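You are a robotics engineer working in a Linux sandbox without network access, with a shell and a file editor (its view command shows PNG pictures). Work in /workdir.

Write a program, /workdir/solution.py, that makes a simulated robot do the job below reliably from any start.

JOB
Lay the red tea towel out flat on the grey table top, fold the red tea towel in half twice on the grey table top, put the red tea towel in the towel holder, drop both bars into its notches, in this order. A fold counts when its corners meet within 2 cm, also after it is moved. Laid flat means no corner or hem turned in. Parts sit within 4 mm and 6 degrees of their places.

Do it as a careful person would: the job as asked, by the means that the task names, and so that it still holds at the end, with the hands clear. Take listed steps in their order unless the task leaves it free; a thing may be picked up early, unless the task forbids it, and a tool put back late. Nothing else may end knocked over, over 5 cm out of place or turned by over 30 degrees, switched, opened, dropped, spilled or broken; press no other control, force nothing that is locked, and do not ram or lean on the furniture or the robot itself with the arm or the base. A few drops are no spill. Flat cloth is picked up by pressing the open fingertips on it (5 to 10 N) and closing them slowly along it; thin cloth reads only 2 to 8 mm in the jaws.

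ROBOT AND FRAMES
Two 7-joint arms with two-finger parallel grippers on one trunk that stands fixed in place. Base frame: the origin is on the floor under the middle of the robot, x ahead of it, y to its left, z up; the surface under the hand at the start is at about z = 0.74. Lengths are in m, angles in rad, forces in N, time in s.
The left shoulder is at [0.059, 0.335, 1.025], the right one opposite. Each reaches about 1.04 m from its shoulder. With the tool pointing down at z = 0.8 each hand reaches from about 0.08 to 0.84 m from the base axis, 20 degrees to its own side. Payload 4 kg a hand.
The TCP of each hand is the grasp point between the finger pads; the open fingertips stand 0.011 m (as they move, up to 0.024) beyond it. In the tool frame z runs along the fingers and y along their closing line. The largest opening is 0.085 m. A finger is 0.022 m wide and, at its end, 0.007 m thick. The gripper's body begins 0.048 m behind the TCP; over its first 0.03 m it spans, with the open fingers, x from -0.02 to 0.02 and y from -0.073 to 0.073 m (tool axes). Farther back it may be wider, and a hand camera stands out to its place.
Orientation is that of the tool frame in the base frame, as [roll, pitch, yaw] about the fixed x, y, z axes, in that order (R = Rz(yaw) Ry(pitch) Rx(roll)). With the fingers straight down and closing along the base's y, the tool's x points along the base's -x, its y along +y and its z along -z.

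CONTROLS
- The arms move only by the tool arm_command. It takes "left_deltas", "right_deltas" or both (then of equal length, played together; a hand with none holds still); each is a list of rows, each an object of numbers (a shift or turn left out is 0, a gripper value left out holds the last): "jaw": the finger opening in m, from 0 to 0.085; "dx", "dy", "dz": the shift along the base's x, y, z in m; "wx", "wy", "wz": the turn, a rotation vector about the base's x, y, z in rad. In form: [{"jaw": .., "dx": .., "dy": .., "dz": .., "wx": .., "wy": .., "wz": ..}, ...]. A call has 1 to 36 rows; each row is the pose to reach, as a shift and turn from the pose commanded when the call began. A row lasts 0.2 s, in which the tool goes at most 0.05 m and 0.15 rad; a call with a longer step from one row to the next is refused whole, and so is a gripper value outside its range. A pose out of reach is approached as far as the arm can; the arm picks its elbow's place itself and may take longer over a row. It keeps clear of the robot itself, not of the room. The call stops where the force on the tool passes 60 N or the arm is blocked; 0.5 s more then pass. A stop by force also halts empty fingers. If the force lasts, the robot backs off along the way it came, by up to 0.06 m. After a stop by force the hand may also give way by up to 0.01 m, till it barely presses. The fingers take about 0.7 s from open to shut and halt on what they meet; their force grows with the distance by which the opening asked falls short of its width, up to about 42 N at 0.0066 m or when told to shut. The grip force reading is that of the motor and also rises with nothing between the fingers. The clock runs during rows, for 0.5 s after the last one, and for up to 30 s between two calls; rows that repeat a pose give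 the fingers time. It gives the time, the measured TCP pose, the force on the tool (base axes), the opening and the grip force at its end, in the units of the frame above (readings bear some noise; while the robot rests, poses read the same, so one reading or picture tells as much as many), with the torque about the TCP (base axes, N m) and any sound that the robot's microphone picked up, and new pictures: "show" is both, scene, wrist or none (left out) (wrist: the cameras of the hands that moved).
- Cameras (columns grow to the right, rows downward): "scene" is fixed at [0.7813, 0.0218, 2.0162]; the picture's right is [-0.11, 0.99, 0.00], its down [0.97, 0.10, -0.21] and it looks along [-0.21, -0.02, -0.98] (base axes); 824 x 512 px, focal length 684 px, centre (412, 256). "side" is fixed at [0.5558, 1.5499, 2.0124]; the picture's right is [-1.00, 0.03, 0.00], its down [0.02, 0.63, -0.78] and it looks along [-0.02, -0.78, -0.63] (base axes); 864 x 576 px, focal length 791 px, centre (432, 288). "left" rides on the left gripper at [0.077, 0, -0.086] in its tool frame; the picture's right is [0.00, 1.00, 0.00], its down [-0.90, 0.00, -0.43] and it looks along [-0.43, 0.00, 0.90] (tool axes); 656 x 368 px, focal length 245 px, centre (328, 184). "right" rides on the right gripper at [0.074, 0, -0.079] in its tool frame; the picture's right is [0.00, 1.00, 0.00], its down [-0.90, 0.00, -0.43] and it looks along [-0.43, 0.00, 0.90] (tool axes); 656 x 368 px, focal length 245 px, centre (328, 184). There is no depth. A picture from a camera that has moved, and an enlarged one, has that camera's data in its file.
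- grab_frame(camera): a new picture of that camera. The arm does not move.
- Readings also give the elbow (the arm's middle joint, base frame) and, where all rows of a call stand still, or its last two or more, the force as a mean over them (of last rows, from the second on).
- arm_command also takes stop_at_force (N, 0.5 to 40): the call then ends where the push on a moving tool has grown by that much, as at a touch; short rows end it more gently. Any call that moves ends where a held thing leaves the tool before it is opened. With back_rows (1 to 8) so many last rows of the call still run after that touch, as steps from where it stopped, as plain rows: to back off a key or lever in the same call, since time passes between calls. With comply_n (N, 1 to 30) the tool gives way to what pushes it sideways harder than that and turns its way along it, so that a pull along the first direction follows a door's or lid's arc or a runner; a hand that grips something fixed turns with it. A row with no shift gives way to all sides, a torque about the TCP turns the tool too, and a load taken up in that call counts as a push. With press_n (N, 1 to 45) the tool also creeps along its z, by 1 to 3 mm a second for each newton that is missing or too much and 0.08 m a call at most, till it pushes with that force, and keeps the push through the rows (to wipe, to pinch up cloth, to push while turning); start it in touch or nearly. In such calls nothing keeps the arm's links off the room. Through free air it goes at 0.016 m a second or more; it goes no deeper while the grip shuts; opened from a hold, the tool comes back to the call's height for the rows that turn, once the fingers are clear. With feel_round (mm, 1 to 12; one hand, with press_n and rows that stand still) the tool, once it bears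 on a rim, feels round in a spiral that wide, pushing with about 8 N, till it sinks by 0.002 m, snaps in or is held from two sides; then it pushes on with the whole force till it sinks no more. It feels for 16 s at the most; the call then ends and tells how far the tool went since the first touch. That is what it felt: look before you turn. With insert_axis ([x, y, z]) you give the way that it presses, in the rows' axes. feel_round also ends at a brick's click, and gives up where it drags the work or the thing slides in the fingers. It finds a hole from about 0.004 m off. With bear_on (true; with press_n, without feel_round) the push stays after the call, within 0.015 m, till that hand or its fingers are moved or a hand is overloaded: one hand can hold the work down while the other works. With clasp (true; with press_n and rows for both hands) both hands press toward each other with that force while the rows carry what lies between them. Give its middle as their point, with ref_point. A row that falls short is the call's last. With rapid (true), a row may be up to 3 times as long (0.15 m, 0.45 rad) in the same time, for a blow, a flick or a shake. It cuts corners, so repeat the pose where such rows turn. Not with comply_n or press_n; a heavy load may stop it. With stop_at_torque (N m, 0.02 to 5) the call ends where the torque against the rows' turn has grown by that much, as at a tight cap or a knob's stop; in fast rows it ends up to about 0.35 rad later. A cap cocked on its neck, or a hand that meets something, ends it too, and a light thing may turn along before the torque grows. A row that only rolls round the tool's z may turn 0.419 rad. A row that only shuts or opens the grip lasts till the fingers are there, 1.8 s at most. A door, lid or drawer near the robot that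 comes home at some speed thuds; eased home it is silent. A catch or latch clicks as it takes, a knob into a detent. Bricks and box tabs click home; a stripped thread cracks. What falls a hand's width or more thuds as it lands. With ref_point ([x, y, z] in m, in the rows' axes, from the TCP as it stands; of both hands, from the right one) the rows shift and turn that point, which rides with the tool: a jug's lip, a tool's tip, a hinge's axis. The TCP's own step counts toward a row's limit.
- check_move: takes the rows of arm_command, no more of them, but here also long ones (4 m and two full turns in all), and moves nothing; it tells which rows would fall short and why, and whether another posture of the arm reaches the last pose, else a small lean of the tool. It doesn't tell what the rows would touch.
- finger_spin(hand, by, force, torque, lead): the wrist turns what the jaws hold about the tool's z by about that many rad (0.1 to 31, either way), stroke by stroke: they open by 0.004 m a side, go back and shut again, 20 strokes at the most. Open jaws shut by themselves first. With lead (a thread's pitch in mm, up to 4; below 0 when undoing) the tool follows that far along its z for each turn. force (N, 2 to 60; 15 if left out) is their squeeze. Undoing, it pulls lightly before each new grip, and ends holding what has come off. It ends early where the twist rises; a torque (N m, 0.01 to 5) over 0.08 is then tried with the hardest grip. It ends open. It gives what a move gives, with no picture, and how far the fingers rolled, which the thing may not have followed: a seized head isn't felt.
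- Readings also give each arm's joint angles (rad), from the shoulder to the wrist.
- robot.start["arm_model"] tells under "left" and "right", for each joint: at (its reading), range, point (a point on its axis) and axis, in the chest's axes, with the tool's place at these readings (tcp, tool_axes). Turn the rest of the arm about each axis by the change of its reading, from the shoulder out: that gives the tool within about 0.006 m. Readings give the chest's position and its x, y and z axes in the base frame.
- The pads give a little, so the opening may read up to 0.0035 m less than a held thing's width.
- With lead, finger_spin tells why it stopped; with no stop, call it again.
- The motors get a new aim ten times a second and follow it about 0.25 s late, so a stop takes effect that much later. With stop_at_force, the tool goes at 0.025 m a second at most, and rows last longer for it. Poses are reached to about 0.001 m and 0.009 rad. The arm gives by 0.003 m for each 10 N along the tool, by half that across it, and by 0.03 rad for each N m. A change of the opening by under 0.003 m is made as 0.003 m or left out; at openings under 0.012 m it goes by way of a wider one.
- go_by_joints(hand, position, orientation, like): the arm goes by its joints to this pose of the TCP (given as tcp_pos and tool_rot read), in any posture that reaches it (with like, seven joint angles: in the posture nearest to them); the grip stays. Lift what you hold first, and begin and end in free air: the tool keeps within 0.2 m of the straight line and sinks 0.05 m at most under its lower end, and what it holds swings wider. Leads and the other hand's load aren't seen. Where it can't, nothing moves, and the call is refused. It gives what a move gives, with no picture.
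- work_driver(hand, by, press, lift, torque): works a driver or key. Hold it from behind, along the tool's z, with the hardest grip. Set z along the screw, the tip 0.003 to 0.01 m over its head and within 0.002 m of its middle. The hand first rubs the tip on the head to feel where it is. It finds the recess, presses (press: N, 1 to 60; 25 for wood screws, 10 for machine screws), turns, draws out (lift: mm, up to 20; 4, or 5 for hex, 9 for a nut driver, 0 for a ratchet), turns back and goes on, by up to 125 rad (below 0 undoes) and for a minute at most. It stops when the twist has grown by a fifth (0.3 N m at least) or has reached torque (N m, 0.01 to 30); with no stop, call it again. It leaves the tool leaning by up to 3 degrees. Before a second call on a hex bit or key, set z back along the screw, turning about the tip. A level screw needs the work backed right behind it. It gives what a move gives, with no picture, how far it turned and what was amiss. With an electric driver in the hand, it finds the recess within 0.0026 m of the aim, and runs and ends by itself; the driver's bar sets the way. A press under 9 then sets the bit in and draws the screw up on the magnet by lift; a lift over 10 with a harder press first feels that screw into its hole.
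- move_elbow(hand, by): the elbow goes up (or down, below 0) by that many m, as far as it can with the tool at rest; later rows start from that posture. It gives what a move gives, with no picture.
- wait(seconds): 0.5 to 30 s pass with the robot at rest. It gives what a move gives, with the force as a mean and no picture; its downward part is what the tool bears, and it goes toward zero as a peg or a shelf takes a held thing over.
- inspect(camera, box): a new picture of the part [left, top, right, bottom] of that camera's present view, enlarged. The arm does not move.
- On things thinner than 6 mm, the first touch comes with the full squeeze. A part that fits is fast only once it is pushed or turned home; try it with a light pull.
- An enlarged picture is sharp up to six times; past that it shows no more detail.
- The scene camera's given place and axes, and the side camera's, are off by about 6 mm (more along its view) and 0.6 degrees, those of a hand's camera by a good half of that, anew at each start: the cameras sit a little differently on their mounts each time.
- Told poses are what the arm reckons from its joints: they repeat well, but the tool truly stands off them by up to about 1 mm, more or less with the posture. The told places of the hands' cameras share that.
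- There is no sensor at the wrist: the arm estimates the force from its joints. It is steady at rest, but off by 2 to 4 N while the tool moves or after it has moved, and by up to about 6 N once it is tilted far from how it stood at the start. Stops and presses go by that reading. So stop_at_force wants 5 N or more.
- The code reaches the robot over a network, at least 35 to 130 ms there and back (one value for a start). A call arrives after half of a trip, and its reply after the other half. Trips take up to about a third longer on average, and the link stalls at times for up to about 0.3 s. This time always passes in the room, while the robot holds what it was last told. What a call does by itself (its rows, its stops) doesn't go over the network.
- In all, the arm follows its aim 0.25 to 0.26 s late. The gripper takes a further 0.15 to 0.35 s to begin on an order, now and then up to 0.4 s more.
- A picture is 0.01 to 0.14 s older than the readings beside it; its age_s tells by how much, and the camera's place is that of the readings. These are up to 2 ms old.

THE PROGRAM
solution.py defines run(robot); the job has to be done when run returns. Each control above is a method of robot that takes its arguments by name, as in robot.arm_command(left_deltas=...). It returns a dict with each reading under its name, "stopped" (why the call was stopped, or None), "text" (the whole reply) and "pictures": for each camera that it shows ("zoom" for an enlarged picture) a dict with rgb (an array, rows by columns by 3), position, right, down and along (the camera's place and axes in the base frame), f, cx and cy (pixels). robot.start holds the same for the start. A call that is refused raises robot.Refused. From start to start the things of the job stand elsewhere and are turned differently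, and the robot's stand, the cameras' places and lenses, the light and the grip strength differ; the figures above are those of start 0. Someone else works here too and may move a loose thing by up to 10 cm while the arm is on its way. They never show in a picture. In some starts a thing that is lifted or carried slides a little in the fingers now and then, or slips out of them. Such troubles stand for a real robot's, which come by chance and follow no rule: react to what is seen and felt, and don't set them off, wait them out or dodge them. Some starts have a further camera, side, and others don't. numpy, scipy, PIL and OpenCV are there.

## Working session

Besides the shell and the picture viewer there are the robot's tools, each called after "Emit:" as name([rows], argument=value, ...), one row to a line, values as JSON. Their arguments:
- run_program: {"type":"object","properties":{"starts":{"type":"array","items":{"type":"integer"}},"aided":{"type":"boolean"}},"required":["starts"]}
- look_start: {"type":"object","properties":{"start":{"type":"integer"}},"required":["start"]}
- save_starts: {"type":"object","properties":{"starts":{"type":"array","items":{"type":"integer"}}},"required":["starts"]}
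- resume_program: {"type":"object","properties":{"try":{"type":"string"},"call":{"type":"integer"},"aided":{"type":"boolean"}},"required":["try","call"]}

Start 0 reads:
time_s: 0.0
left_tcp_pos: [0.4327, 0.1556, 1.0969]
left_tool_rot: [-3.141, 0.0, -3.14]
left_contact_force: [-0.1, -0.3, 0.0]
left_moment: [0.04, -0.01, -0.01]
left_width: 0.0851
left_grasp_force: 0.1
left_joint angles: [-0.199, 0.363, -0.932, 1.4, 0.29, 1.522, 2.426]
left_elbow: [0.2, 0.3661, 1.4199]
right_tcp_pos: [0.4749, -0.2624, 1.0245]
right_tool_rot: [-3.141, 0.0, -3.14]
right_contact_force: [0.2, -0.1, 0.0]
right_moment: [0.02, 0.03, 0.01]
right_width: 0.0851
right_grasp_force: 0.0
right_joint angles: [-0.469, 0.435, -0.93, 1.562, 0.356, 1.325, 2.641]
right_elbow: [0.21, -0.4149, 1.409]
chest position: [-0.0002, 0.0002, 1.0248]
chest axes: [[1.0, 0.0004, 0.0], [-0.0004, 1.0, 0.0], [0.0, 0.0, 1.0]]
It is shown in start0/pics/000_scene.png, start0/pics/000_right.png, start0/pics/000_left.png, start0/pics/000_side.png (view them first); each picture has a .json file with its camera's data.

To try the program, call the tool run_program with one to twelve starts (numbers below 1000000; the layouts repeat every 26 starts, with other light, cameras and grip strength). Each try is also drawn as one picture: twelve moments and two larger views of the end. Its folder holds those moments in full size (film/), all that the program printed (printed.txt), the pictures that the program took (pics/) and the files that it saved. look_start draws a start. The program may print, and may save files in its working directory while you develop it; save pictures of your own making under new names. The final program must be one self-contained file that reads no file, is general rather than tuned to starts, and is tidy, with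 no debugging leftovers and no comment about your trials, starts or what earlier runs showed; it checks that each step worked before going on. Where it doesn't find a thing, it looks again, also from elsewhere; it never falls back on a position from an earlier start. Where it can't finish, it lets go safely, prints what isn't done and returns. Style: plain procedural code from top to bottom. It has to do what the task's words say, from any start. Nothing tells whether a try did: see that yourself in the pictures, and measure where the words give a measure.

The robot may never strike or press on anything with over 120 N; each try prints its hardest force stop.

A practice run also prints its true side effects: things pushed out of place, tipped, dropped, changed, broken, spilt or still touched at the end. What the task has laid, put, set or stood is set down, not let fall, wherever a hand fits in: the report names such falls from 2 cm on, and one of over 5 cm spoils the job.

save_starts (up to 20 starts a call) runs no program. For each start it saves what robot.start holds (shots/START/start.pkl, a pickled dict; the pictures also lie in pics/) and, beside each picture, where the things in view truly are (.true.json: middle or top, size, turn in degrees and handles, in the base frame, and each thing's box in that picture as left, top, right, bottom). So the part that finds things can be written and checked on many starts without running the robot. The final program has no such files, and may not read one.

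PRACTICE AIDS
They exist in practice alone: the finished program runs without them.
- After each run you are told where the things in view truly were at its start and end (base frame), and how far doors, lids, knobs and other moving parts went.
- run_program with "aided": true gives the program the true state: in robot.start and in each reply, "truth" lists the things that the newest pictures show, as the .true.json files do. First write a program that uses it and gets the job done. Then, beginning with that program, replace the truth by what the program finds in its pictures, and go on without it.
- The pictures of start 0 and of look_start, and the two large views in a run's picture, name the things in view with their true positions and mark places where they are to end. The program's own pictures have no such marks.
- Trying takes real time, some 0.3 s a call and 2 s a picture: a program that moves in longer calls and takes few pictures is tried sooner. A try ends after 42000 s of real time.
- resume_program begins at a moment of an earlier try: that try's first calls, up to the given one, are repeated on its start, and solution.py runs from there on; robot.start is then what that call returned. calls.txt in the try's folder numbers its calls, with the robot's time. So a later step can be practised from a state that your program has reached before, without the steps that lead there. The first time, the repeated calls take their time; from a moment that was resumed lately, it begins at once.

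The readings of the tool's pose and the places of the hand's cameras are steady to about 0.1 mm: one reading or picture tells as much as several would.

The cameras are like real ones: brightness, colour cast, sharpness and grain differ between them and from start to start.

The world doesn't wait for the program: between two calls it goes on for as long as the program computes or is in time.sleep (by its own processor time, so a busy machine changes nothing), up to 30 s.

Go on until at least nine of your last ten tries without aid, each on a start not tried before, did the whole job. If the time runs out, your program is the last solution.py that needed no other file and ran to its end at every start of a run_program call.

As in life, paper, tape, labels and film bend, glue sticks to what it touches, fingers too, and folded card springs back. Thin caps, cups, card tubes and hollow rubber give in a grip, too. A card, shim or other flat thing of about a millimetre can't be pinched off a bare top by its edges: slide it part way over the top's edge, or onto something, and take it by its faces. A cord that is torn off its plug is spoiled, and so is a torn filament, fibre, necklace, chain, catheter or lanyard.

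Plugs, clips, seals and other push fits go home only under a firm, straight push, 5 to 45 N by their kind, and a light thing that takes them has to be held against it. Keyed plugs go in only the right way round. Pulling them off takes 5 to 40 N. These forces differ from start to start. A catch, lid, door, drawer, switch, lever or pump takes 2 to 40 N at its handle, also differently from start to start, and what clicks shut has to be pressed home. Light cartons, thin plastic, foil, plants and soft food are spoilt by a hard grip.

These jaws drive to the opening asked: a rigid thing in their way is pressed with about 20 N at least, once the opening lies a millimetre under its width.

```bash
cd /workdir; ls -laR . | head -50; for f in start0/pics/*.json; do echo $f; cat $f; echo; done; nproc; free -g; python3 -V
```

```text
.:
total 16
drwxr-xr-x  4 agent agent 4096 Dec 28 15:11 .
drwxr-xr-x 22 root  root  4096 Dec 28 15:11 ..
drwxr-xr-x  2 agent agent 4096 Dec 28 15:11 pics
drwxr-xr-x  3 agent agent 4096 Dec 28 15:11 start0

./pics:
total 8
drwxr-xr-x 2 agent agent 4096 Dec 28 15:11 .
drwxr-xr-x 4 agent agent 4096 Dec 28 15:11 ..

./start0:
total 12
drwxr-xr-x 3 agent agent 4096 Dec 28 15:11 .
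drwxr-xr-x 4 agent agent 4096 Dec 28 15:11 ..
drwxr-xr-x 2 agent agent 4096 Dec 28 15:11 pics

./start0/pics:
total 1652
drwxr-xr-x 2 agent agent   4096 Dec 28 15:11 .
drwxr-xr-x 3 agent agent   4096 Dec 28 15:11 ..
-rw-r--r-- 1 agent agent    194 Jan  1  1970 000_left.json
-rw-r--r-- 1 agent agent 296106 Jan  1  1970 000_left.png
-rw-r--r-- 1 agent agent    196 Jan  1  1970 000_right.json
-rw-r--r-- 1 agent agent 262846 Jan  1  1970 000_right.png
-rw-r--r-- 1 agent agent    198 Jan  1  1970 000_scene.json
-rw-r--r-- 1 agent agent 541943 Jan  1  1970 000_scene.png
-rw-r--r-- 1 agent agent    197 Jan  1  1970 000_side.json
-rw-r--r-- 1 agent agent 553576 Jan  1  1970 000_side.png
start0/pics/000_left.json
{"position": [0.3557, 0.1546, 1.1832], "right": [-0.0016, 1.0, 0.0003], "down": [0.9025, 0.0014, 0.4307], "along": [0.4307, 0.001, -0.9025], "f": 245.2, "cx": 328.0, "cy": 184.0, "age_s": 0.042}
start0/pics/000_right.json
{"position": [0.4015, -0.2622, 1.1027], "right": [-0.0033, 1.0, -0.001], "down": [0.9023, 0.0035, 0.4312], "along": [0.4312, 0.0005, -0.9023], "f": 245.2, "cx": 328.0, "cy": 184.0, "age_s": 0.049}
start0/pics/000_scene.json
{"position": [0.7813, 0.0218, 2.0162], "right": [-0.1073, 0.9942, 0.0], "down": [0.9717, 0.1048, -0.2116], "along": [-0.2104, -0.0227, -0.9773], "f": 684.0, "cx": 412.0, "cy": 256.0, "age_s": 0.086}
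start0/pics/000_side.json
{"position": [0.5558, 1.5499, 2.0124], "right": [-0.9995, 0.0307, 0.0], "down": [0.0192, 0.6256, -0.7799], "along": [-0.024, -0.7795, -0.6259], "f": 791.3, "cx": 432.0, "cy": 288.0, "age_s": 0.129}
2
               total        used        free      shared  buff/cache   available
Mem:               3           0           3           0           0           3
Swap:              0           0           0
Python 3.13.15
```

View /workdir/start0/pics/000_scene.png

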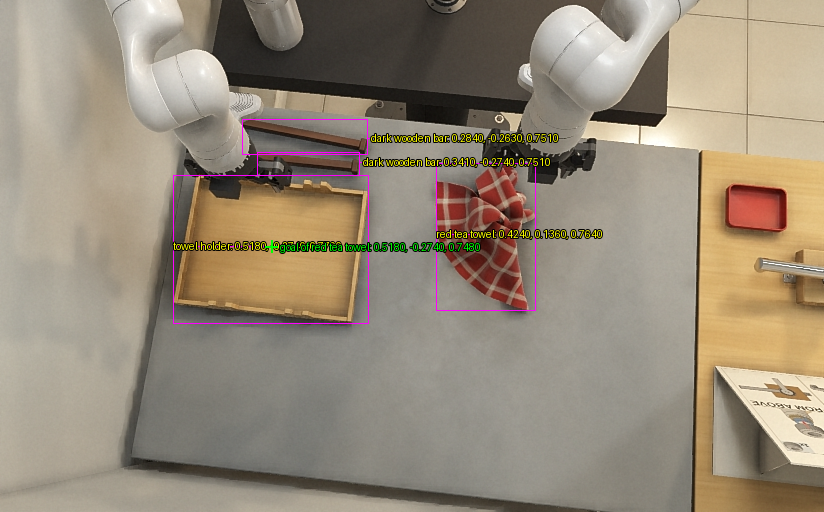

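View /workdir/start0/pics/000_side.png

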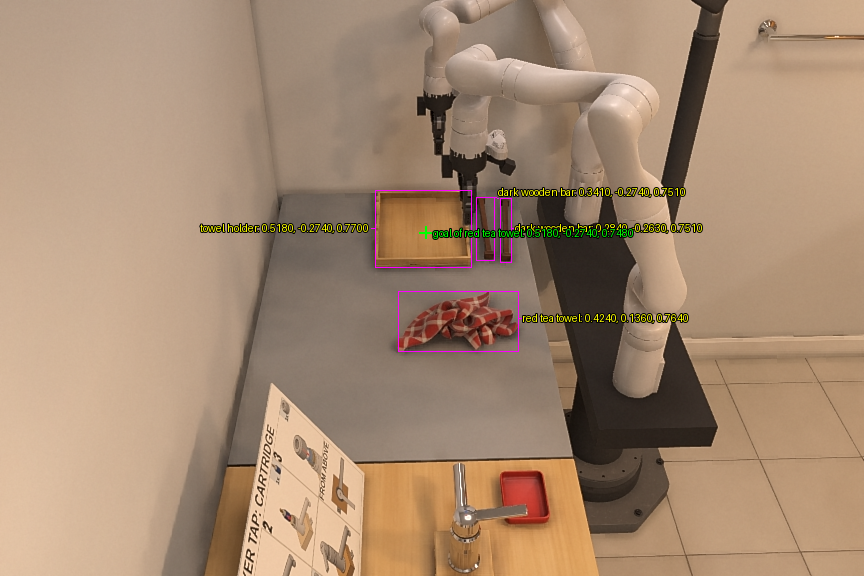

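View /workdir/start0/pics/000_left.png

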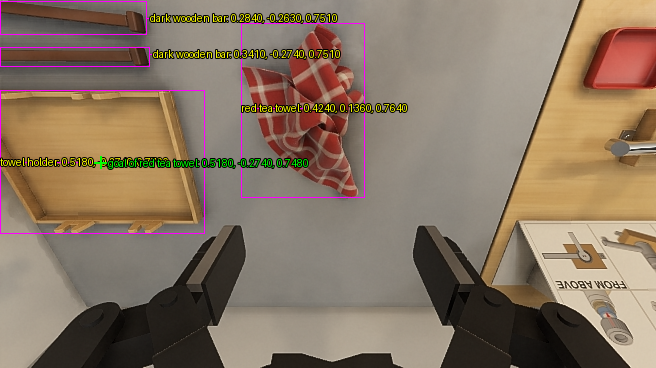

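View /workdir/start0/pics/000_right.png

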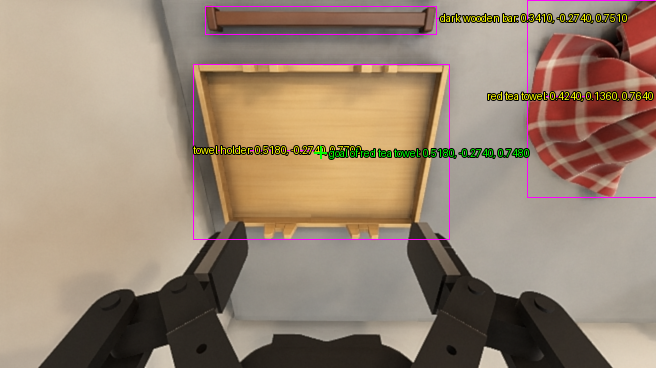

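Emit:
save_starts(starts=[0,1,2,3,4,5,6,7,8,9,10,11,12,13,14,15,16,17,18,19])

```text
shots/0: start.pkl, pics/000_scene.true.json, pics/000_right.true.json, pics/000_left.true.json, pics/000_side.true.json
shots/1: start.pkl, pics/000_scene.true.json, pics/000_right.true.json, pics/000_left.true.json, pics/000_side.true.json
shots/2: start.pkl, pics/000_scene.true.json, pics/000_right.true.json, pics/000_left.true.json, pics/000_side.true.json
shots/3: start.pkl, pics/000_scene.true.json, pics/000_right.true.json, pics/000_left.true.json, pics/000_side.true.json
shots/4: start.pkl, pics/000_scene.true.json, pics/000_right.true.json, pics/000_left.true.json, pics/000_side.true.json
shots/5: start.pkl, pics/000_scene.true.json, pics/000_right.true.json, pics/000_left.true.json, pics/000_side.true.json
shots/6: start.pkl, pics/000_scene.true.json, pics/000_right.true.json, pics/000_left.true.json, pics/000_side.true.json
shots/7: start.pkl, pics/000_scene.true.json, pics/000_right.true.json, pics/000_left.true.json, pics/000_side.true.json
shots/8: start.pkl, pics/000_scene.true.json, pics/000_right.true.json, pics/000_left.true.json, pics/000_side.true.json
shots/9: start.pkl, pics/000_scene.true.json, pics/000_right.true.json, pics/000_left.true.json, pics/000_side.true.json
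shots/10: start.pkl, pics/000_scene.true.json, pics/000_right.true.json, pics/000_left.true.json, pics/000_side.true.json
shots/11: start.pkl, pics/000_scene.true.json, pics/000_right.true.json, pics/000_left.true.json, pics/000_side.true.json
shots/12: start.pkl, pics/000_scene.true.json, pics/000_right.true.json, pics/000_left.true.json, pics/000_side.true.json
shots/13: start.pkl, pics/000_scene.true.json, pics/000_right.true.json, pics/000_left.true.json, pics/000_side.true.json
shots/14: start.pkl, pics/000_scene.true.json, pics/000_right.true.json, pics/000_left.true.json, pics/000_side.true.json
shots/15: start.pkl, pics/000_scene.true.json, pics/000_right.true.json, pics/000_left.true.json, pics/000_side.true.json
shots/16: start.pkl, pics/000_scene.true.json, pics/000_right.true.json, pics/000_left.true.json, pics/000_side.true.json
shots/17: start.pkl, pics/000_scene.true.json, pics/000_right.true.json, pics/000_left.true.json, pics/000_side.true.json
shots/18: start.pkl, pics/000_scene.true.json, pics/000_right.true.json, pics/000_left.true.json, pics/000_side.true.json
shots/19: start.pkl, pics/000_scene.true.json, pics/000_right.true.json, pics/000_left.true.json, pics/000_side.true.json
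```

```bash
cd /workdir; ls -R shots | head -40; cat shots/0/pics/*scene.true.json; pip list 2>/dev/null
```

```text
shots:
0
1
10
11
12
13
14
15
16
17
18
19
2
3
4
5
6
7
8
9

shots/0:
pics
start.pkl

shots/0/pics:
000_left.json
000_left.png
000_left.true.json
000_right.json
000_right.png
000_right.true.json
000_scene.json
000_scene.png
000_scene.true.json
000_side.json
000_side.png
000_side.true.json

{"time_s": 0.0, "things": [{"name": "red tea towel", "centre": [0.424, 0.136, 0.764], "corners": [[0.296, 0.141, 0.742], [0.355, 0.019, 0.758], [0.567, 0.144, 0.741], [0.584, 0.217, 0.746]], "top_z": 0.814, "own_corners": [[0.403, 0.217, 0.745], [0.323, 0.13, 0.741], [0.355, 0.019, 0.758], [0.584, 0.217, 0.746]], "lies_open": 0.2, "box": [436, 163, 535, 310]}, {"name": "grey table top", "top": [0.578, 0.026, 0.74], "size": [0.998, 0.69], "yaw": -90.0}, {"name": "towel holder", "top": [0.518, -0.274, 0.748], "size": [0.316, 0.236], "yaw": -90.0}, {"name": "dark wooden bar", "centre": [0.284, -0.263, 0.751], "size": [0.026, 0.28, 0.022], "yaw": -5.0, "tilt": 0, "foot_top_z": [0.74, 0.762], "box": [242, 119, 367, 154]}, {"name": "dark wooden bar", "centre": [0.341, -0.274, 0.751], "size": [0.026, 0.28, 0.022], "yaw": -180.0, "tilt": 0, "foot_top_z": [0.74, 0.762], "box": [257, 152, 359, 175]}, {"name": "towel holder", "centre": [0.518, -0.274, 0.77], "size": [0.332, 0.252, 0.06], "yaw": -90.0, "tilt": 0, "foot_top_z": [0.74, 0.8], "box": [173, 175, 368, 323]}]}
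```

```bash
cd /workdir; cat > /tmp/a.py <<'E'
import json,pickle,numpy as np
from PIL import Image
for s in range(20):
    t=json.load(open(f'shots/{s}/pics/000_scene.true.json'))
    print('==',s)
    for th in t['things']:
        th.pop('box',None); th.pop('corners',None)
        print('  ',th)
d=pickle.load(open('shots/0/start.pkl','rb'))
for k,v in d.items():
    if k!='pictures': print(k,':',v)
for k,v in d['pictures'].items(): print(k,{a:(b if a!='rgb' else b.shape) for a,b in v.items()})
for j in range(2):
    W=Image.new('RGB',(824*2,512*5))
    for i in range(10):
        W.paste(Image.open(f'shots/{j*10+i}/pics/000_scene.png'),((i%2)*824,(i//2)*512))
    W.save(f'/tmp/m{j}.png')
E
python3 /tmp/a.py; python3 -c "import cv2,scipy,numpy;print(cv2.__version__,scipy.__version__,numpy.__version__)"; python3 -c "import matplotlib"; which gcc g++ cc
```

```text
== 0
   {'name': 'red tea towel', 'centre': [0.424, 0.136, 0.764], 'top_z': 0.814, 'own_corners': [[0.403, 0.217, 0.745], [0.323, 0.13, 0.741], [0.355, 0.019, 0.758], [0.584, 0.217, 0.746]], 'lies_open': 0.2}
   {'name': 'grey table top', 'top': [0.578, 0.026, 0.74], 'size': [0.998, 0.69], 'yaw': -90.0}
   {'name': 'towel holder', 'top': [0.518, -0.274, 0.748], 'size': [0.316, 0.236], 'yaw': -90.0}
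   {'name': 'dark wooden bar', 'centre': [0.284, -0.263, 0.751], 'size': [0.026, 0.28, 0.022], 'yaw': -5.0, 'tilt': 0, 'foot_top_z': [0.74, 0.762]}
   {'name': 'dark wooden bar', 'centre': [0.341, -0.274, 0.751], 'size': [0.026, 0.28, 0.022], 'yaw': -180.0, 'tilt': 0, 'foot_top_z': [0.74, 0.762]}
   {'name': 'towel holder', 'centre': [0.518, -0.274, 0.77], 'size': [0.332, 0.252, 0.06], 'yaw': -90.0, 'tilt': 0, 'foot_top_z': [0.74, 0.8]}
== 1
   {'name': 'red tea towel', 'centre': [0.559, -0.349, 0.765], 'top_z': 0.823, 'own_corners': [[0.542, -0.246, 0.746], [0.435, -0.323, 0.741], [0.511, -0.495, 0.741], [0.708, -0.268, 0.741]], 'lies_open': 0.22}
   {'name': 'grey table top', 'top': [0.678, -0.424, 0.74], 'size': [0.998, 0.69], 'yaw': -90.0}
   {'name': 'towel holder', 'top': [0.618, -0.724, 0.748], 'size': [0.316, 0.236], 'yaw': -90.0}
   {'name': 'dark wooden bar', 'centre': [0.386, -0.74, 0.751], 'size': [0.026, 0.28, 0.022], 'yaw': -4.0, 'tilt': 0, 'foot_top_z': [0.74, 0.762]}
   {'name': 'dark wooden bar', 'centre': [0.456, -0.742, 0.751], 'size': [0.026, 0.28, 0.022], 'yaw': -179.0, 'tilt': 0, 'foot_top_z': [0.74, 0.762]}
   {'name': 'scrap dish', 'centre': [0.443, 0.184, 0.751], 'size': [0.11, 0.085, 0.022], 'yaw': -90.0, 'tilt': 0, 'foot_top_z': [0.74, 0.762]}
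   {'name': 'tap handle', 'centre': [0.528, 0.324, 0.892], 'size': [0.044, 0.123, 0.046], 'yaw': -90.0, 'tilt': 0, 'foot_top_z': [0.869, 0.915]}
   {'name': 'ribbed cover nut', 'centre': [0.568, 0.324, 0.852], 'size': [0.051, 0.051, 0.029], 'yaw': -90.0, 'tilt': 0, 'foot_top_z': [0.837, 0.866]}
== 2
   {'name': 'red tea towel', 'centre': [0.565, -0.261, 0.766], 'top_z': 0.823, 'own_corners': [[0.564, -0.181, 0.745], [0.472, -0.272, 0.743], [0.509, -0.384, 0.743], [0.692, -0.176, 0.741]], 'lies_open': 0.18}
   {'name': 'grey table top', 'top': [0.678, -0.374, 0.74], 'size': [0.998, 0.69], 'yaw': -90.0}
   {'name': 'towel holder', 'top': [0.618, -0.674, 0.748], 'size': [0.316, 0.236], 'yaw': -90.0}
   {'name': 'dark wooden bar', 'centre': [0.381, -0.644, 0.751], 'size': [0.026, 0.28, 0.022], 'yaw': -178.0, 'tilt': 0, 'foot_top_z': [0.74, 0.762]}
   {'name': 'dark wooden bar', 'centre': [0.453, -0.625, 0.751], 'size': [0.026, 0.28, 0.022], 'yaw': 178.0, 'tilt': 0, 'foot_top_z': [0.74, 0.762]}
   {'name': 'scrap dish', 'centre': [0.443, 0.234, 0.751], 'size': [0.11, 0.085, 0.022], 'yaw': -90.0, 'tilt': 0, 'foot_top_z': [0.74, 0.762]}
   {'name': 'tap handle', 'centre': [0.528, 0.374, 0.892], 'size': [0.044, 0.123, 0.046], 'yaw': -90.0, 'tilt': 0, 'foot_top_z': [0.869, 0.915]}
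   {'name': 'towel holder', 'centre': [0.618, -0.674, 0.77], 'size': [0.332, 0.252, 0.06], 'yaw': -90.0, 'tilt': 0, 'foot_top_z': [0.74, 0.8]}
   {'name': 'ribbed cover nut', 'centre': [0.568, 0.374, 0.852], 'size': [0.051, 0.051, 0.029], 'yaw': -90.0, 'tilt': 0, 'foot_top_z': [0.837, 0.866]}
== 3
   {'name': 'red tea towel', 'centre': [0.623, -0.325, 0.766], 'top_z': 0.818, 'own_corners': [[0.62, -0.239, 0.751], [0.535, -0.325, 0.745], [0.6, -0.336, 0.793], [0.773, -0.271, 0.741]], 'lies_open': 0.16}
   {'name': 'grey table top', 'top': [0.678, -0.424, 0.74], 'size': [0.998, 0.69], 'yaw': -90.0}
   {'name': 'towel holder', 'top': [0.618, -0.724, 0.748], 'size': [0.316, 0.236], 'yaw': -90.0}
   {'name': 'dark wooden bar', 'centre': [0.367, -0.697, 0.751], 'size': [0.026, 0.28, 0.022], 'yaw': 178.0, 'tilt': 0, 'foot_top_z': [0.74, 0.762]}
   {'name': 'dark wooden bar', 'centre': [0.454, -0.747, 0.751], 'size': [0.026, 0.28, 0.022], 'yaw': -176.0, 'tilt': 0, 'foot_top_z': [0.74, 0.762]}
   {'name': 'towel holder', 'centre': [0.618, -0.724, 0.77], 'size': [0.332, 0.252, 0.06], 'yaw': -90.0, 'tilt': 0, 'foot_top_z': [0.74, 0.8]}
   {'name': 'scrap dish', 'centre': [0.443, 0.184, 0.751], 'size': [0.11, 0.085, 0.022], 'yaw': -90.0, 'tilt': 0, 'foot_top_z': [0.74, 0.762]}
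== 4
   {'name': 'red tea towel', 'centre': [0.515, -0.192, 0.768], 'top_z': 0.835, 'own_corners': [[0.454, -0.115, 0.741], [0.408, -0.239, 0.741], [0.56, -0.327, 0.751], [0.623, -0.097, 0.741]], 'lies_open': 0.2}
   {'name': 'grey table top', 'top': [0.578, -0.374, 0.74], 'size': [0.998, 0.69], 'yaw': -90.0}
   {'name': 'towel holder', 'top': [0.518, -0.674, 0.748], 'size': [0.316, 0.236], 'yaw': -90.0}
   {'name': 'dark wooden bar', 'centre': [0.274, -0.641, 0.751], 'size': [0.026, 0.28, 0.022], 'yaw': -178.0, 'tilt': 0, 'foot_top_z': [0.74, 0.762]}
   {'name': 'dark wooden bar', 'centre': [0.334, -0.633, 0.751], 'size': [0.026, 0.28, 0.022], 'yaw': 176.0, 'tilt': 0, 'foot_top_z': [0.74, 0.762]}
   {'name': 'towel holder', 'centre': [0.518, -0.674, 0.77], 'size': [0.332, 0.252, 0.06], 'yaw': -90.0, 'tilt': 0, 'foot_top_z': [0.74, 0.8]}
   {'name': 'scrap dish', 'centre': [0.343, 0.234, 0.751], 'size': [0.11, 0.085, 0.022], 'yaw': -90.0, 'tilt': 0, 'foot_top_z': [0.74, 0.762]}
   {'name': 'tap handle', 'centre': [0.429, 0.374, 0.892], 'size': [0.044, 0.123, 0.046], 'yaw': -90.0, 'tilt': 0, 'foot_top_z': [0.869, 0.915]}
== 5
   {'name': 'red tea towel', 'centre': [0.52, 0.228, 0.767], 'top_z': 0.826, 'own_corners': [[0.498, 0.309, 0.741], [0.44, 0.201, 0.742], [0.504, 0.187, 0.786], [0.647, 0.336, 0.749]], 'lies_open': 0.17}
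   {'name': 'grey table top', 'top': [0.678, 0.026, 0.74], 'size': [0.998, 0.69], 'yaw': -90.0}
   {'name': 'towel holder', 'top': [0.618, -0.274, 0.748], 'size': [0.316, 0.236], 'yaw': -90.0}
   {'name': 'dark wooden bar', 'centre': [0.394, -0.242, 0.751], 'size': [0.026, 0.28, 0.022], 'yaw': 178.0, 'tilt': 0, 'foot_top_z': [0.74, 0.762]}
   {'name': 'dark wooden bar', 'centre': [0.445, -0.279, 0.751], 'size': [0.026, 0.28, 0.022], 'yaw': 179.0, 'tilt': 0, 'foot_top_z': [0.74, 0.762]}
   {'name': 'towel holder', 'centre': [0.618, -0.274, 0.77], 'size': [0.332, 0.252, 0.06], 'yaw': -90.0, 'tilt': 0, 'foot_top_z': [0.74, 0.8]}
== 6
   {'name': 'red tea towel', 'centre': [0.636, 0.251, 0.766], 'top_z': 0.829, 'own_corners': [[0.661, 0.335, 0.741], [0.558, 0.281, 0.747], [0.553, 0.113, 0.741], [0.783, 0.217, 0.741]], 'lies_open': 0.21}
   {'name': 'grey table top', 'top': [0.778, 0.026, 0.74], 'size': [0.998, 0.69], 'yaw': -90.0}
   {'name': 'towel holder', 'top': [0.718, -0.274, 0.748], 'size': [0.316, 0.236], 'yaw': -90.0}
   {'name': 'dark wooden bar', 'centre': [0.495, -0.264, 0.751], 'size': [0.026, 0.28, 0.022], 'yaw': -179.0, 'tilt': 0, 'foot_top_z': [0.74, 0.762]}
   {'name': 'dark wooden bar', 'centre': [0.554, -0.252, 0.751], 'size': [0.026, 0.28, 0.022], 'yaw': -178.0, 'tilt': 0, 'foot_top_z': [0.74, 0.762]}
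   {'name': 'towel holder', 'centre': [0.718, -0.274, 0.77], 'size': [0.332, 0.252, 0.06], 'yaw': -90.0, 'tilt': 0, 'foot_top_z': [0.74, 0.8]}
== 7
   {'name': 'red tea towel', 'centre': [0.447, -0.008, 0.765], 'top_z': 0.816, 'own_corners': [[0.405, 0.076, 0.741], [0.352, -0.029, 0.741], [0.446, -0.041, 0.786], [0.6, 0.091, 0.743]], 'lies_open': 0.21}
   {'name': 'grey table top', 'top': [0.578, -0.174, 0.74], 'size': [0.998, 0.69], 'yaw': -90.0}
   {'name': 'towel holder', 'top': [0.518, -0.474, 0.748], 'size': [0.316, 0.236], 'yaw': -90.0}
   {'name': 'dark wooden bar', 'centre': [0.271, -0.492, 0.751], 'size': [0.026, 0.28, 0.022], 'yaw': -179.0, 'tilt': 0, 'foot_top_z': [0.74, 0.762]}
   {'name': 'dark wooden bar', 'centre': [0.327, -0.404, 0.751], 'size': [0.026, 0.28, 0.022], 'yaw': -176.0, 'tilt': 0, 'foot_top_z': [0.74, 0.762]}
   {'name': 'towel holder', 'centre': [0.518, -0.474, 0.77], 'size': [0.332, 0.252, 0.06], 'yaw': -90.0, 'tilt': 0, 'foot_top_z': [0.74, 0.8]}
== 8
   {'name': 'red tea towel', 'centre': [0.452, -0.046, 0.768], 'top_z': 0.825, 'own_corners': [[0.458, 0.04, 0.741], [0.369, -0.033, 0.741], [0.373, -0.175, 0.769], [0.607, -0.019, 0.741]], 'lies_open': 0.19}
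   {'name': 'grey table top', 'top': [0.578, -0.174, 0.74], 'size': [0.998, 0.69], 'yaw': -90.0}
   {'name': 'towel holder', 'top': [0.518, -0.474, 0.748], 'size': [0.316, 0.236], 'yaw': -90.0}
   {'name': 'dark wooden bar', 'centre': [0.264, -0.445, 0.751], 'size': [0.026, 0.28, 0.022], 'yaw': 178.0, 'tilt': 0, 'foot_top_z': [0.74, 0.762]}
   {'name': 'dark wooden bar', 'centre': [0.332, -0.449, 0.751], 'size': [0.026, 0.28, 0.022], 'yaw': 173.0, 'tilt': 0, 'foot_top_z': [0.74, 0.762]}
   {'name': 'towel holder', 'centre': [0.518, -0.474, 0.77], 'size': [0.332, 0.252, 0.06], 'yaw': -90.0, 'tilt': 0, 'foot_top_z': [0.74, 0.8]}
== 9
   {'name': 'red tea towel', 'centre': [0.598, -0.181, 0.764], 'top_z': 0.807, 'own_corners': [[0.535, -0.102, 0.742], [0.479, -0.191, 0.741], [0.603, -0.205, 0.793], [0.741, -0.143, 0.741]], 'lies_open': 0.18}
   {'name': 'grey table top', 'top': [0.728, -0.324, 0.74], 'size': [0.998, 0.69], 'yaw': -90.0}
   {'name': 'towel holder', 'top': [0.668, -0.624, 0.748], 'size': [0.316, 0.236], 'yaw': -90.0}
   {'name': 'dark wooden bar', 'centre': [0.426, -0.622, 0.751], 'size': [0.026, 0.28, 0.022], 'yaw': -179.0, 'tilt': 0, 'foot_top_z': [0.74, 0.762]}
   {'name': 'dark wooden bar', 'centre': [0.494, -0.623, 0.751], 'size': [0.026, 0.28, 0.022], 'yaw': -176.0, 'tilt': 0, 'foot_top_z': [0.74, 0.762]}
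   {'name': 'towel holder', 'centre': [0.668, -0.624, 0.77], 'size': [0.332, 0.252, 0.06], 'yaw': -90.0, 'tilt': 0, 'foot_top_z': [0.74, 0.8]}
== 10
   {'name': 'red tea towel', 'centre': [0.669, 0.098, 0.764], 'top_z': 0.821, 'own_corners': [[0.633, 0.19, 0.751], [0.564, 0.09, 0.742], [0.658, -0.049, 0.751], [0.82, 0.161, 0.741]], 'lies_open': 0.21}
   {'name': 'grey table top', 'top': [0.728, -0.024, 0.74], 'size': [0.998, 0.69], 'yaw': -90.0}
   {'name': 'towel holder', 'top': [0.668, -0.324, 0.748], 'size': [0.316, 0.236], 'yaw': -90.0}
   {'name': 'dark wooden bar', 'centre': [0.417, -0.328, 0.751], 'size': [0.026, 0.28, 0.022], 'yaw': -2.0, 'tilt': 0, 'foot_top_z': [0.74, 0.762]}
   {'name': 'dark wooden bar', 'centre': [0.485, -0.339, 0.751], 'size': [0.026, 0.28, 0.022], 'yaw': 178.0, 'tilt': 0, 'foot_top_z': [0.74, 0.762]}
   {'name': 'towel holder', 'centre': [0.668, -0.324, 0.77], 'size': [0.332, 0.252, 0.06], 'yaw': -90.0, 'tilt': 0, 'foot_top_z': [0.74, 0.8]}
== 11
   {'name': 'red tea towel', 'centre': [0.568, -0.104, 0.767], 'top_z': 0.829, 'own_corners': [[0.526, -0.025, 0.742], [0.468, -0.141, 0.744], [0.629, -0.243, 0.741], [0.663, 0.013, 0.741]], 'lies_open': 0.2}
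   {'name': 'grey table top', 'top': [0.678, -0.324, 0.74], 'size': [0.998, 0.69], 'yaw': -90.0}
   {'name': 'towel holder', 'top': [0.618, -0.624, 0.748], 'size': [0.316, 0.236], 'yaw': -90.0}
   {'name': 'dark wooden bar', 'centre': [0.376, -0.602, 0.751], 'size': [0.026, 0.28, 0.022], 'yaw': 172.0, 'tilt': 0, 'foot_top_z': [0.74, 0.762]}
   {'name': 'dark wooden bar', 'centre': [0.454, -0.64, 0.751], 'size': [0.026, 0.28, 0.022], 'yaw': -178.0, 'tilt': 0, 'foot_top_z': [0.74, 0.762]}
   {'name': 'towel holder', 'centre': [0.618, -0.624, 0.77], 'size': [0.332, 0.252, 0.06], 'yaw': -90.0, 'tilt': 0, 'foot_top_z': [0.74, 0.8]}
== 12
   {'name': 'red tea towel', 'centre': [0.566, 0.148, 0.766], 'top_z': 0.82, 'own_corners': [[0.598, 0.241, 0.741], [0.469, 0.191, 0.741], [0.51, -0.026, 0.741], [0.712, 0.184, 0.741]], 'lies_open': 0.23}
   {'name': 'grey table top', 'top': [0.678, 0.026, 0.74], 'size': [0.998, 0.69], 'yaw': -90.0}
   {'name': 'towel holder', 'top': [0.618, -0.274, 0.748], 'size': [0.316, 0.236], 'yaw': -90.0}
   {'name': 'dark wooden bar', 'centre': [0.38, -0.238, 0.751], 'size': [0.026, 0.28, 0.022], 'yaw': -8.0, 'tilt': 0, 'foot_top_z': [0.74, 0.762]}
   {'name': 'dark wooden bar', 'centre': [0.446, -0.291, 0.751], 'size': [0.026, 0.28, 0.022], 'yaw': 179.0, 'tilt': 0, 'foot_top_z': [0.74, 0.762]}
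   {'name': 'towel holder', 'centre': [0.618, -0.274, 0.77], 'size': [0.332, 0.252, 0.06], 'yaw': -90.0, 'tilt': 0, 'foot_top_z': [0.74, 0.8]}
== 13
   {'name': 'red tea towel', 'centre': [0.476, 0.128, 0.765], 'top_z': 0.814, 'own_corners': [[0.43, 0.209, 0.746], [0.386, 0.098, 0.741], [0.46, 0.003, 0.782], [0.596, 0.232, 0.741]], 'lies_open': 0.19}
   {'name': 'grey table top', 'top': [0.628, -0.024, 0.74], 'size': [0.998, 0.69], 'yaw': -90.0}
   {'name': 'towel holder', 'top': [0.568, -0.324, 0.748], 'size': [0.316, 0.236], 'yaw': -90.0}
   {'name': 'dark wooden bar', 'centre': [0.334, -0.237, 0.751], 'size': [0.026, 0.28, 0.022], 'yaw': 6.0, 'tilt': 0, 'foot_top_z': [0.74, 0.762]}
   {'name': 'dark wooden bar', 'centre': [0.403, -0.319, 0.751], 'size': [0.026, 0.28, 0.022], 'yaw': -180.0, 'tilt': 0, 'foot_top_z': [0.74, 0.762]}
   {'name': 'towel holder', 'centre': [0.568, -0.324, 0.77], 'size': [0.332, 0.252, 0.06], 'yaw': -90.0, 'tilt': 0, 'foot_top_z': [0.74, 0.8]}
== 14
   {'name': 'red tea towel', 'centre': [0.596, 0.083, 0.766], 'top_z': 0.813, 'own_corners': [[0.569, 0.173, 0.743], [0.493, 0.073, 0.748], [0.56, 0.077, 0.801], [0.763, 0.145, 0.742]], 'lies_open': 0.18}
   {'name': 'grey table top', 'top': [0.728, -0.024, 0.74], 'size': [0.998, 0.69], 'yaw': -90.0}
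   {'name': 'towel holder', 'top': [0.668, -0.324, 0.748], 'size': [0.316, 0.236], 'yaw': -90.0}
   {'name': 'dark wooden bar', 'centre': [0.418, -0.329, 0.751], 'size': [0.026, 0.28, 0.022], 'yaw': 176.0, 'tilt': 0, 'foot_top_z': [0.74, 0.762]}
   {'name': 'dark wooden bar', 'centre': [0.501, -0.328, 0.751], 'size': [0.026, 0.28, 0.022], 'yaw': -176.0, 'tilt': 0, 'foot_top_z': [0.74, 0.762]}
   {'name': 'towel holder', 'centre': [0.668, -0.324, 0.77], 'size': [0.332, 0.252, 0.06], 'yaw': -90.0, 'tilt': 0, 'foot_top_z': [0.74, 0.8]}
== 15
   {'name': 'red tea towel', 'centre': [0.553, 0.109, 0.761], 'top_z': 0.804, 'own_corners': [[0.542, 0.189, 0.741], [0.46, 0.096, 0.741], [0.48, -0.001, 0.742], [0.706, 0.151, 0.743]], 'lies_open': 0.2}
   {'name': 'grey table top', 'top': [0.678, -0.074, 0.74], 'size': [0.998, 0.69], 'yaw': -90.0}
   {'name': 'towel holder', 'top': [0.618, -0.374, 0.748], 'size': [0.316, 0.236], 'yaw': -90.0}
   {'name': 'dark wooden bar', 'centre': [0.379, -0.317, 0.751], 'size': [0.026, 0.28, 0.022], 'yaw': -173.0, 'tilt': 0, 'foot_top_z': [0.74, 0.762]}
   {'name': 'dark wooden bar', 'centre': [0.456, -0.394, 0.751], 'size': [0.026, 0.28, 0.022], 'yaw': -177.0, 'tilt': 0, 'foot_top_z': [0.74, 0.762]}
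   {'name': 'towel holder', 'centre': [0.618, -0.374, 0.77], 'size': [0.332, 0.252, 0.06], 'yaw': -90.0, 'tilt': 0, 'foot_top_z': [0.74, 0.8]}
== 16
   {'name': 'red tea towel', 'centre': [0.606, 0.187, 0.766], 'top_z': 0.823, 'own_corners': [[0.61, 0.281, 0.741], [0.519, 0.189, 0.741], [0.571, 0.169, 0.803], [0.74, 0.25, 0.743]], 'lies_open': 0.18}
   {'name': 'grey table top', 'top': [0.678, 0.026, 0.74], 'size': [0.998, 0.69], 'yaw': -90.0}
   {'name': 'towel holder', 'top': [0.618, -0.274, 0.748], 'size': [0.316, 0.236], 'yaw': -90.0}
   {'name': 'dark wooden bar', 'centre': [0.371, -0.27, 0.751], 'size': [0.026, 0.28, 0.022], 'yaw': 1.0, 'tilt': 0, 'foot_top_z': [0.74, 0.762]}
   {'name': 'dark wooden bar', 'centre': [0.436, -0.282, 0.751], 'size': [0.026, 0.28, 0.022], 'yaw': -179.0, 'tilt': 0, 'foot_top_z': [0.74, 0.762]}
   {'name': 'towel holder', 'centre': [0.618, -0.274, 0.77], 'size': [0.332, 0.252, 0.06], 'yaw': -90.0, 'tilt': 0, 'foot_top_z': [0.74, 0.8]}
== 17
   {'name': 'red tea towel', 'centre': [0.435, -0.152, 0.767], 'top_z': 0.829, 'own_corners': [[0.461, -0.068, 0.741], [0.341, -0.132, 0.742], [0.411, -0.191, 0.796], [0.617, -0.113, 0.742]], 'lies_open': 0.2}
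   {'name': 'grey table top', 'top': [0.578, -0.274, 0.74], 'size': [0.998, 0.69], 'yaw': -90.0}
   {'name': 'towel holder', 'top': [0.518, -0.574, 0.748], 'size': [0.316, 0.236], 'yaw': -90.0}
   {'name': 'dark wooden bar', 'centre': [0.266, -0.495, 0.751], 'size': [0.026, 0.28, 0.022], 'yaw': -179.0, 'tilt': 0, 'foot_top_z': [0.74, 0.762]}
   {'name': 'dark wooden bar', 'centre': [0.32, -0.611, 0.751], 'size': [0.026, 0.28, 0.022], 'yaw': 176.0, 'tilt': 0, 'foot_top_z': [0.74, 0.762]}
   {'name': 'towel holder', 'centre': [0.518, -0.574, 0.77], 'size': [0.332, 0.252, 0.06], 'yaw': -90.0, 'tilt': 0, 'foot_top_z': [0.74, 0.8]}
== 18
   {'name': 'red tea towel', 'centre': [0.668, 0.224, 0.764], 'top_z': 0.811, 'own_corners': [[0.637, 0.311, 0.741], [0.563, 0.198, 0.741], [0.614, 0.089, 0.749], [0.753, 0.318, 0.746]], 'lies_open': 0.2}
   {'name': 'grey table top', 'top': [0.778, 0.026, 0.74], 'size': [0.998, 0.69], 'yaw': -90.0}
   {'name': 'towel holder', 'top': [0.718, -0.274, 0.748], 'size': [0.316, 0.236], 'yaw': -90.0}
   {'name': 'dark wooden bar', 'centre': [0.472, -0.304, 0.751], 'size': [0.026, 0.28, 0.022], 'yaw': 178.0, 'tilt': 0, 'foot_top_z': [0.74, 0.762]}
   {'name': 'dark wooden bar', 'centre': [0.541, -0.281, 0.751], 'size': [0.026, 0.28, 0.022], 'yaw': -172.0, 'tilt': 0, 'foot_top_z': [0.74, 0.762]}
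== 19
   {'name': 'red tea towel', 'centre': [0.535, 0.221, 0.767], 'top_z': 0.819, 'own_corners': [[0.469, 0.294, 0.744], [0.446, 0.192, 0.741], [0.529, 0.178, 0.783], [0.654, 0.334, 0.741]], 'lies_open': 0.17}
   {'name': 'grey table top', 'top': [0.678, 0.026, 0.74], 'size': [0.998, 0.69], 'yaw': -90.0}
   {'name': 'towel holder', 'top': [0.618, -0.274, 0.748], 'size': [0.316, 0.236], 'yaw': -90.0}
   {'name': 'dark wooden bar', 'centre': [0.386, -0.283, 0.751], 'size': [0.026, 0.28, 0.022], 'yaw': 180.0, 'tilt': 0, 'foot_top_z': [0.74, 0.762]}
   {'name': 'dark wooden bar', 'centre': [0.448, -0.275, 0.751], 'size': [0.026, 0.28, 0.022], 'yaw': -178.0, 'tilt': 0, 'foot_top_z': [0.74, 0.762]}
   {'name': 'towel holder', 'centre': [0.618, -0.274, 0.77], 'size': [0.332, 0.252, 0.06], 'yaw': -90.0, 'tilt': 0, 'foot_top_z': [0.74, 0.8]}
stopped : None
text : time_s: 0.0
left_tcp_pos: [0.4327, 0.1556, 1.0969]
left_tool_rot: [-3.141, 0.0, -3.14]
left_contact_force: [-0.1, -0.3, 0.0]
left_moment: [0.04, -0.01, -0.01]
left_width: 0.0851
left_grasp_force: 0.1
left_joint angles: [-0.199, 0.363, -0.932, 1.4, 0.29, 1.522, 2.426]
left_elbow: [0.2, 0.3661, 1.4199]
right_tcp_pos: [0.4749, -0.2624, 1.0245]
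right_tool_rot: [-3.141, 0.0, -3.14]
right_contact_force: [0.2, -0.1, 0.0]
right_moment: [0.02, 0.03, 0.01]
right_width: 0.0851
right_grasp_force: 0.0
right_joint angles: [-0.469, 0.435, -0.93, 1.562, 0.356, 1.325, 2.641]
right_elbow: [0.21, -0.4149, 1.409]
chest position: [-0.0002, 0.0002, 1.0248]
chest axes: [[1.0, 0.0004, 0.0], [-0.0004, 1.0, 0.0], [0.0, 0.0, 1.0]]
time_s : 0.0
left_tcp_pos : [0.4327, 0.1556, 1.0969]
left_tool_rot : [-3.141, 0.0, -3.14]
left_contact_force : [-0.1, -0.3, 0.0]
left_moment : [0.04, -0.01, -0.01]
left_width : 0.0851
left_grasp_force : 0.1
left_joint angles : [-0.199, 0.363, -0.932, 1.4, 0.29, 1.522, 2.426]
left_elbow : [0.2, 0.3661, 1.4199]
right_tcp_pos : [0.4749, -0.2624, 1.0245]
right_tool_rot : [-3.141, 0.0, -3.14]
right_contact_force : [0.2, -0.1, 0.0]
right_moment : [0.02, 0.03, 0.01]
right_width : 0.0851
right_grasp_force : 0.0
right_joint angles : [-0.469, 0.435, -0.93, 1.562, 0.356, 1.325, 2.641]
right_elbow : [0.21, -0.4149, 1.409]
chest position : [-0.0002, 0.0002, 1.0248]
chest axes : [[1.0, 0.0004, 0.0], [-0.0004, 1.0, 0.0], [0.0, 0.0, 1.0]]
arm_model : {'left': {'at': [-0.19827, 0.3625, -0.93166, 1.39993, 0.28885, 1.52158, 2.42531], 'range': [[-3.05433, 3.05433], [-2.19911, 2.19911], [-3.05433, 3.05433], [0.03491, 2.53073], [-3.05433, 3.05433], [-2.04204, 2.04204], [-3.05433, 3.05433]], 'point': [[0.06, 0.33, -0.1284], [0.0589, 0.3353, 0.0], [0.1308, 0.3562, 0.1967], [0.2, 0.3662, 0.3952], [0.3532, 0.225, 0.3867], [0.4329, 0.1554, 0.3815], [0.4328, 0.1553, 0.214]], 'axis': [[0.0, 0.0, -1.0], [-0.197, 0.9804, 0.0], [0.3477, 0.0699, 0.935], [0.6182, 0.7326, -0.2846], [0.7538, -0.6553, -0.0495], [0.6561, 0.7547, -0.0001], [-0.0003, 0.0001, -1.0]], 'slides': [False, False, False, False, False, False, False], 'tcp': [0.4327, 0.1553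, 0.072], 'tool_axes': [[-1.0, -0.0007, 0.0003], [-0.0007, 1.0, 0.0001], [-0.0003, 0.0001, -1.0]]}, 'right': {'at': [-0.47002, 0.43406, -0.92956, 1.56224, 0.35587, 1.32436, 2.64103], 'range': [[-3.05433, 3.05433], [-2.19911, 2.19911], [-3.05433, 3.05433], [0.03491, 2.53073], [-3.05433, 3.05433], [-2.04204, 2.04204], [-3.05433, 3.05433]], 'point': [[0.06, -0.33, -0.1284], [0.0576, -0.3348, 0.0], [0.1336, -0.3806, 0.1909], [0.2101, -0.4151, 0.3839], [0.3848, -0.3123, 0.3352], [0.4748, -0.2627, 0.3094], [0.4748, -0.2626, 0.1419]], 'axis': [[0.0, 0.0, 1.0], [0.4529, 0.8916, 0.0], [-0.375, 0.1905, -0.9072], [-0.3773, 0.8626, 0.3371], [-0.85, -0.467, 0.2438], [-0.4818, 0.8763, -0.0009], [-0.0005, 0.0007, 1.0]], 'slides': [False, False, False, False, False, False, False], 'tcp': [0.4748, -0.2627, -0.0001], 'tool_axes': [[-1.0, -0.0021, -0.0005], [-0.0021, 1.0, -0.0007], [0.0005, -0.0007, -1.0]]}}
scene {'position': array([0.7813, 0.0218, 2.0162]), 'right': array([-0.1073,  0.9942,  0.    ]), 'down': array([ 0.9717,  0.1048, -0.2116]), 'along': array([-0.2104, -0.0227, -0.9773]), 'f': 684.0, 'cx': 412.0, 'cy': 256.0, 'age_s': 0.086, 'rgb': (512, 824, 3)}
right {'position': array([ 0.4015, -0.2622,  1.1027]), 'right': array([-0.0033,  1.    , -0.001 ]), 'down': array([0.9023, 0.0035, 0.4312]), 'along': array([ 4.312e-01,  5.000e-04, -9.023e-01]), 'f': 245.2, 'cx': 328.0, 'cy': 184.0, 'age_s': 0.049, 'rgb': (368, 656, 3)}
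left {'position': array([0.3557, 0.1546, 1.1832]), 'right': array([-1.6e-03,  1.0e+00,  3.0e-04]), 'down': array([0.9025, 0.0014, 0.4307]), 'along': array([ 0.4307,  0.001 , -0.9025]), 'f': 245.2, 'cx': 328.0, 'cy': 184.0, 'age_s': 0.042, 'rgb': (368, 656, 3)}
side {'position': array([0.5558, 1.5499, 2.0124]), 'right': array([-0.9995,  0.0307,  0.    ]), 'down': array([ 0.0192,  0.6256, -0.7799]), 'along': array([-0.024 , -0.7795, -0.6259]), 'f': 791.3, 'cx': 432.0, 'cy': 288.0, 'age_s': 0.129, 'rgb': (576, 864, 3)}
4.12.0 1.16.1 2.3.5Traceback (most recent call last):
  File "<string>", line 1, in <module>
    import matplotlib
ModuleNotFoundError: No module named 'matplotlib'
which: no gcc in (/usr/local/sbin:/usr/local/bin:/usr/sbin:/usr/bin:/sbin:/bin)
which: no g++ in (/usr/local/sbin:/usr/local/bin:/usr/sbin:/usr/bin:/sbin:/bin)
which: no cc in (/usr/local/sbin:/usr/local/bin:/usr/sbin:/usr/bin:/sbin:/bin)
```

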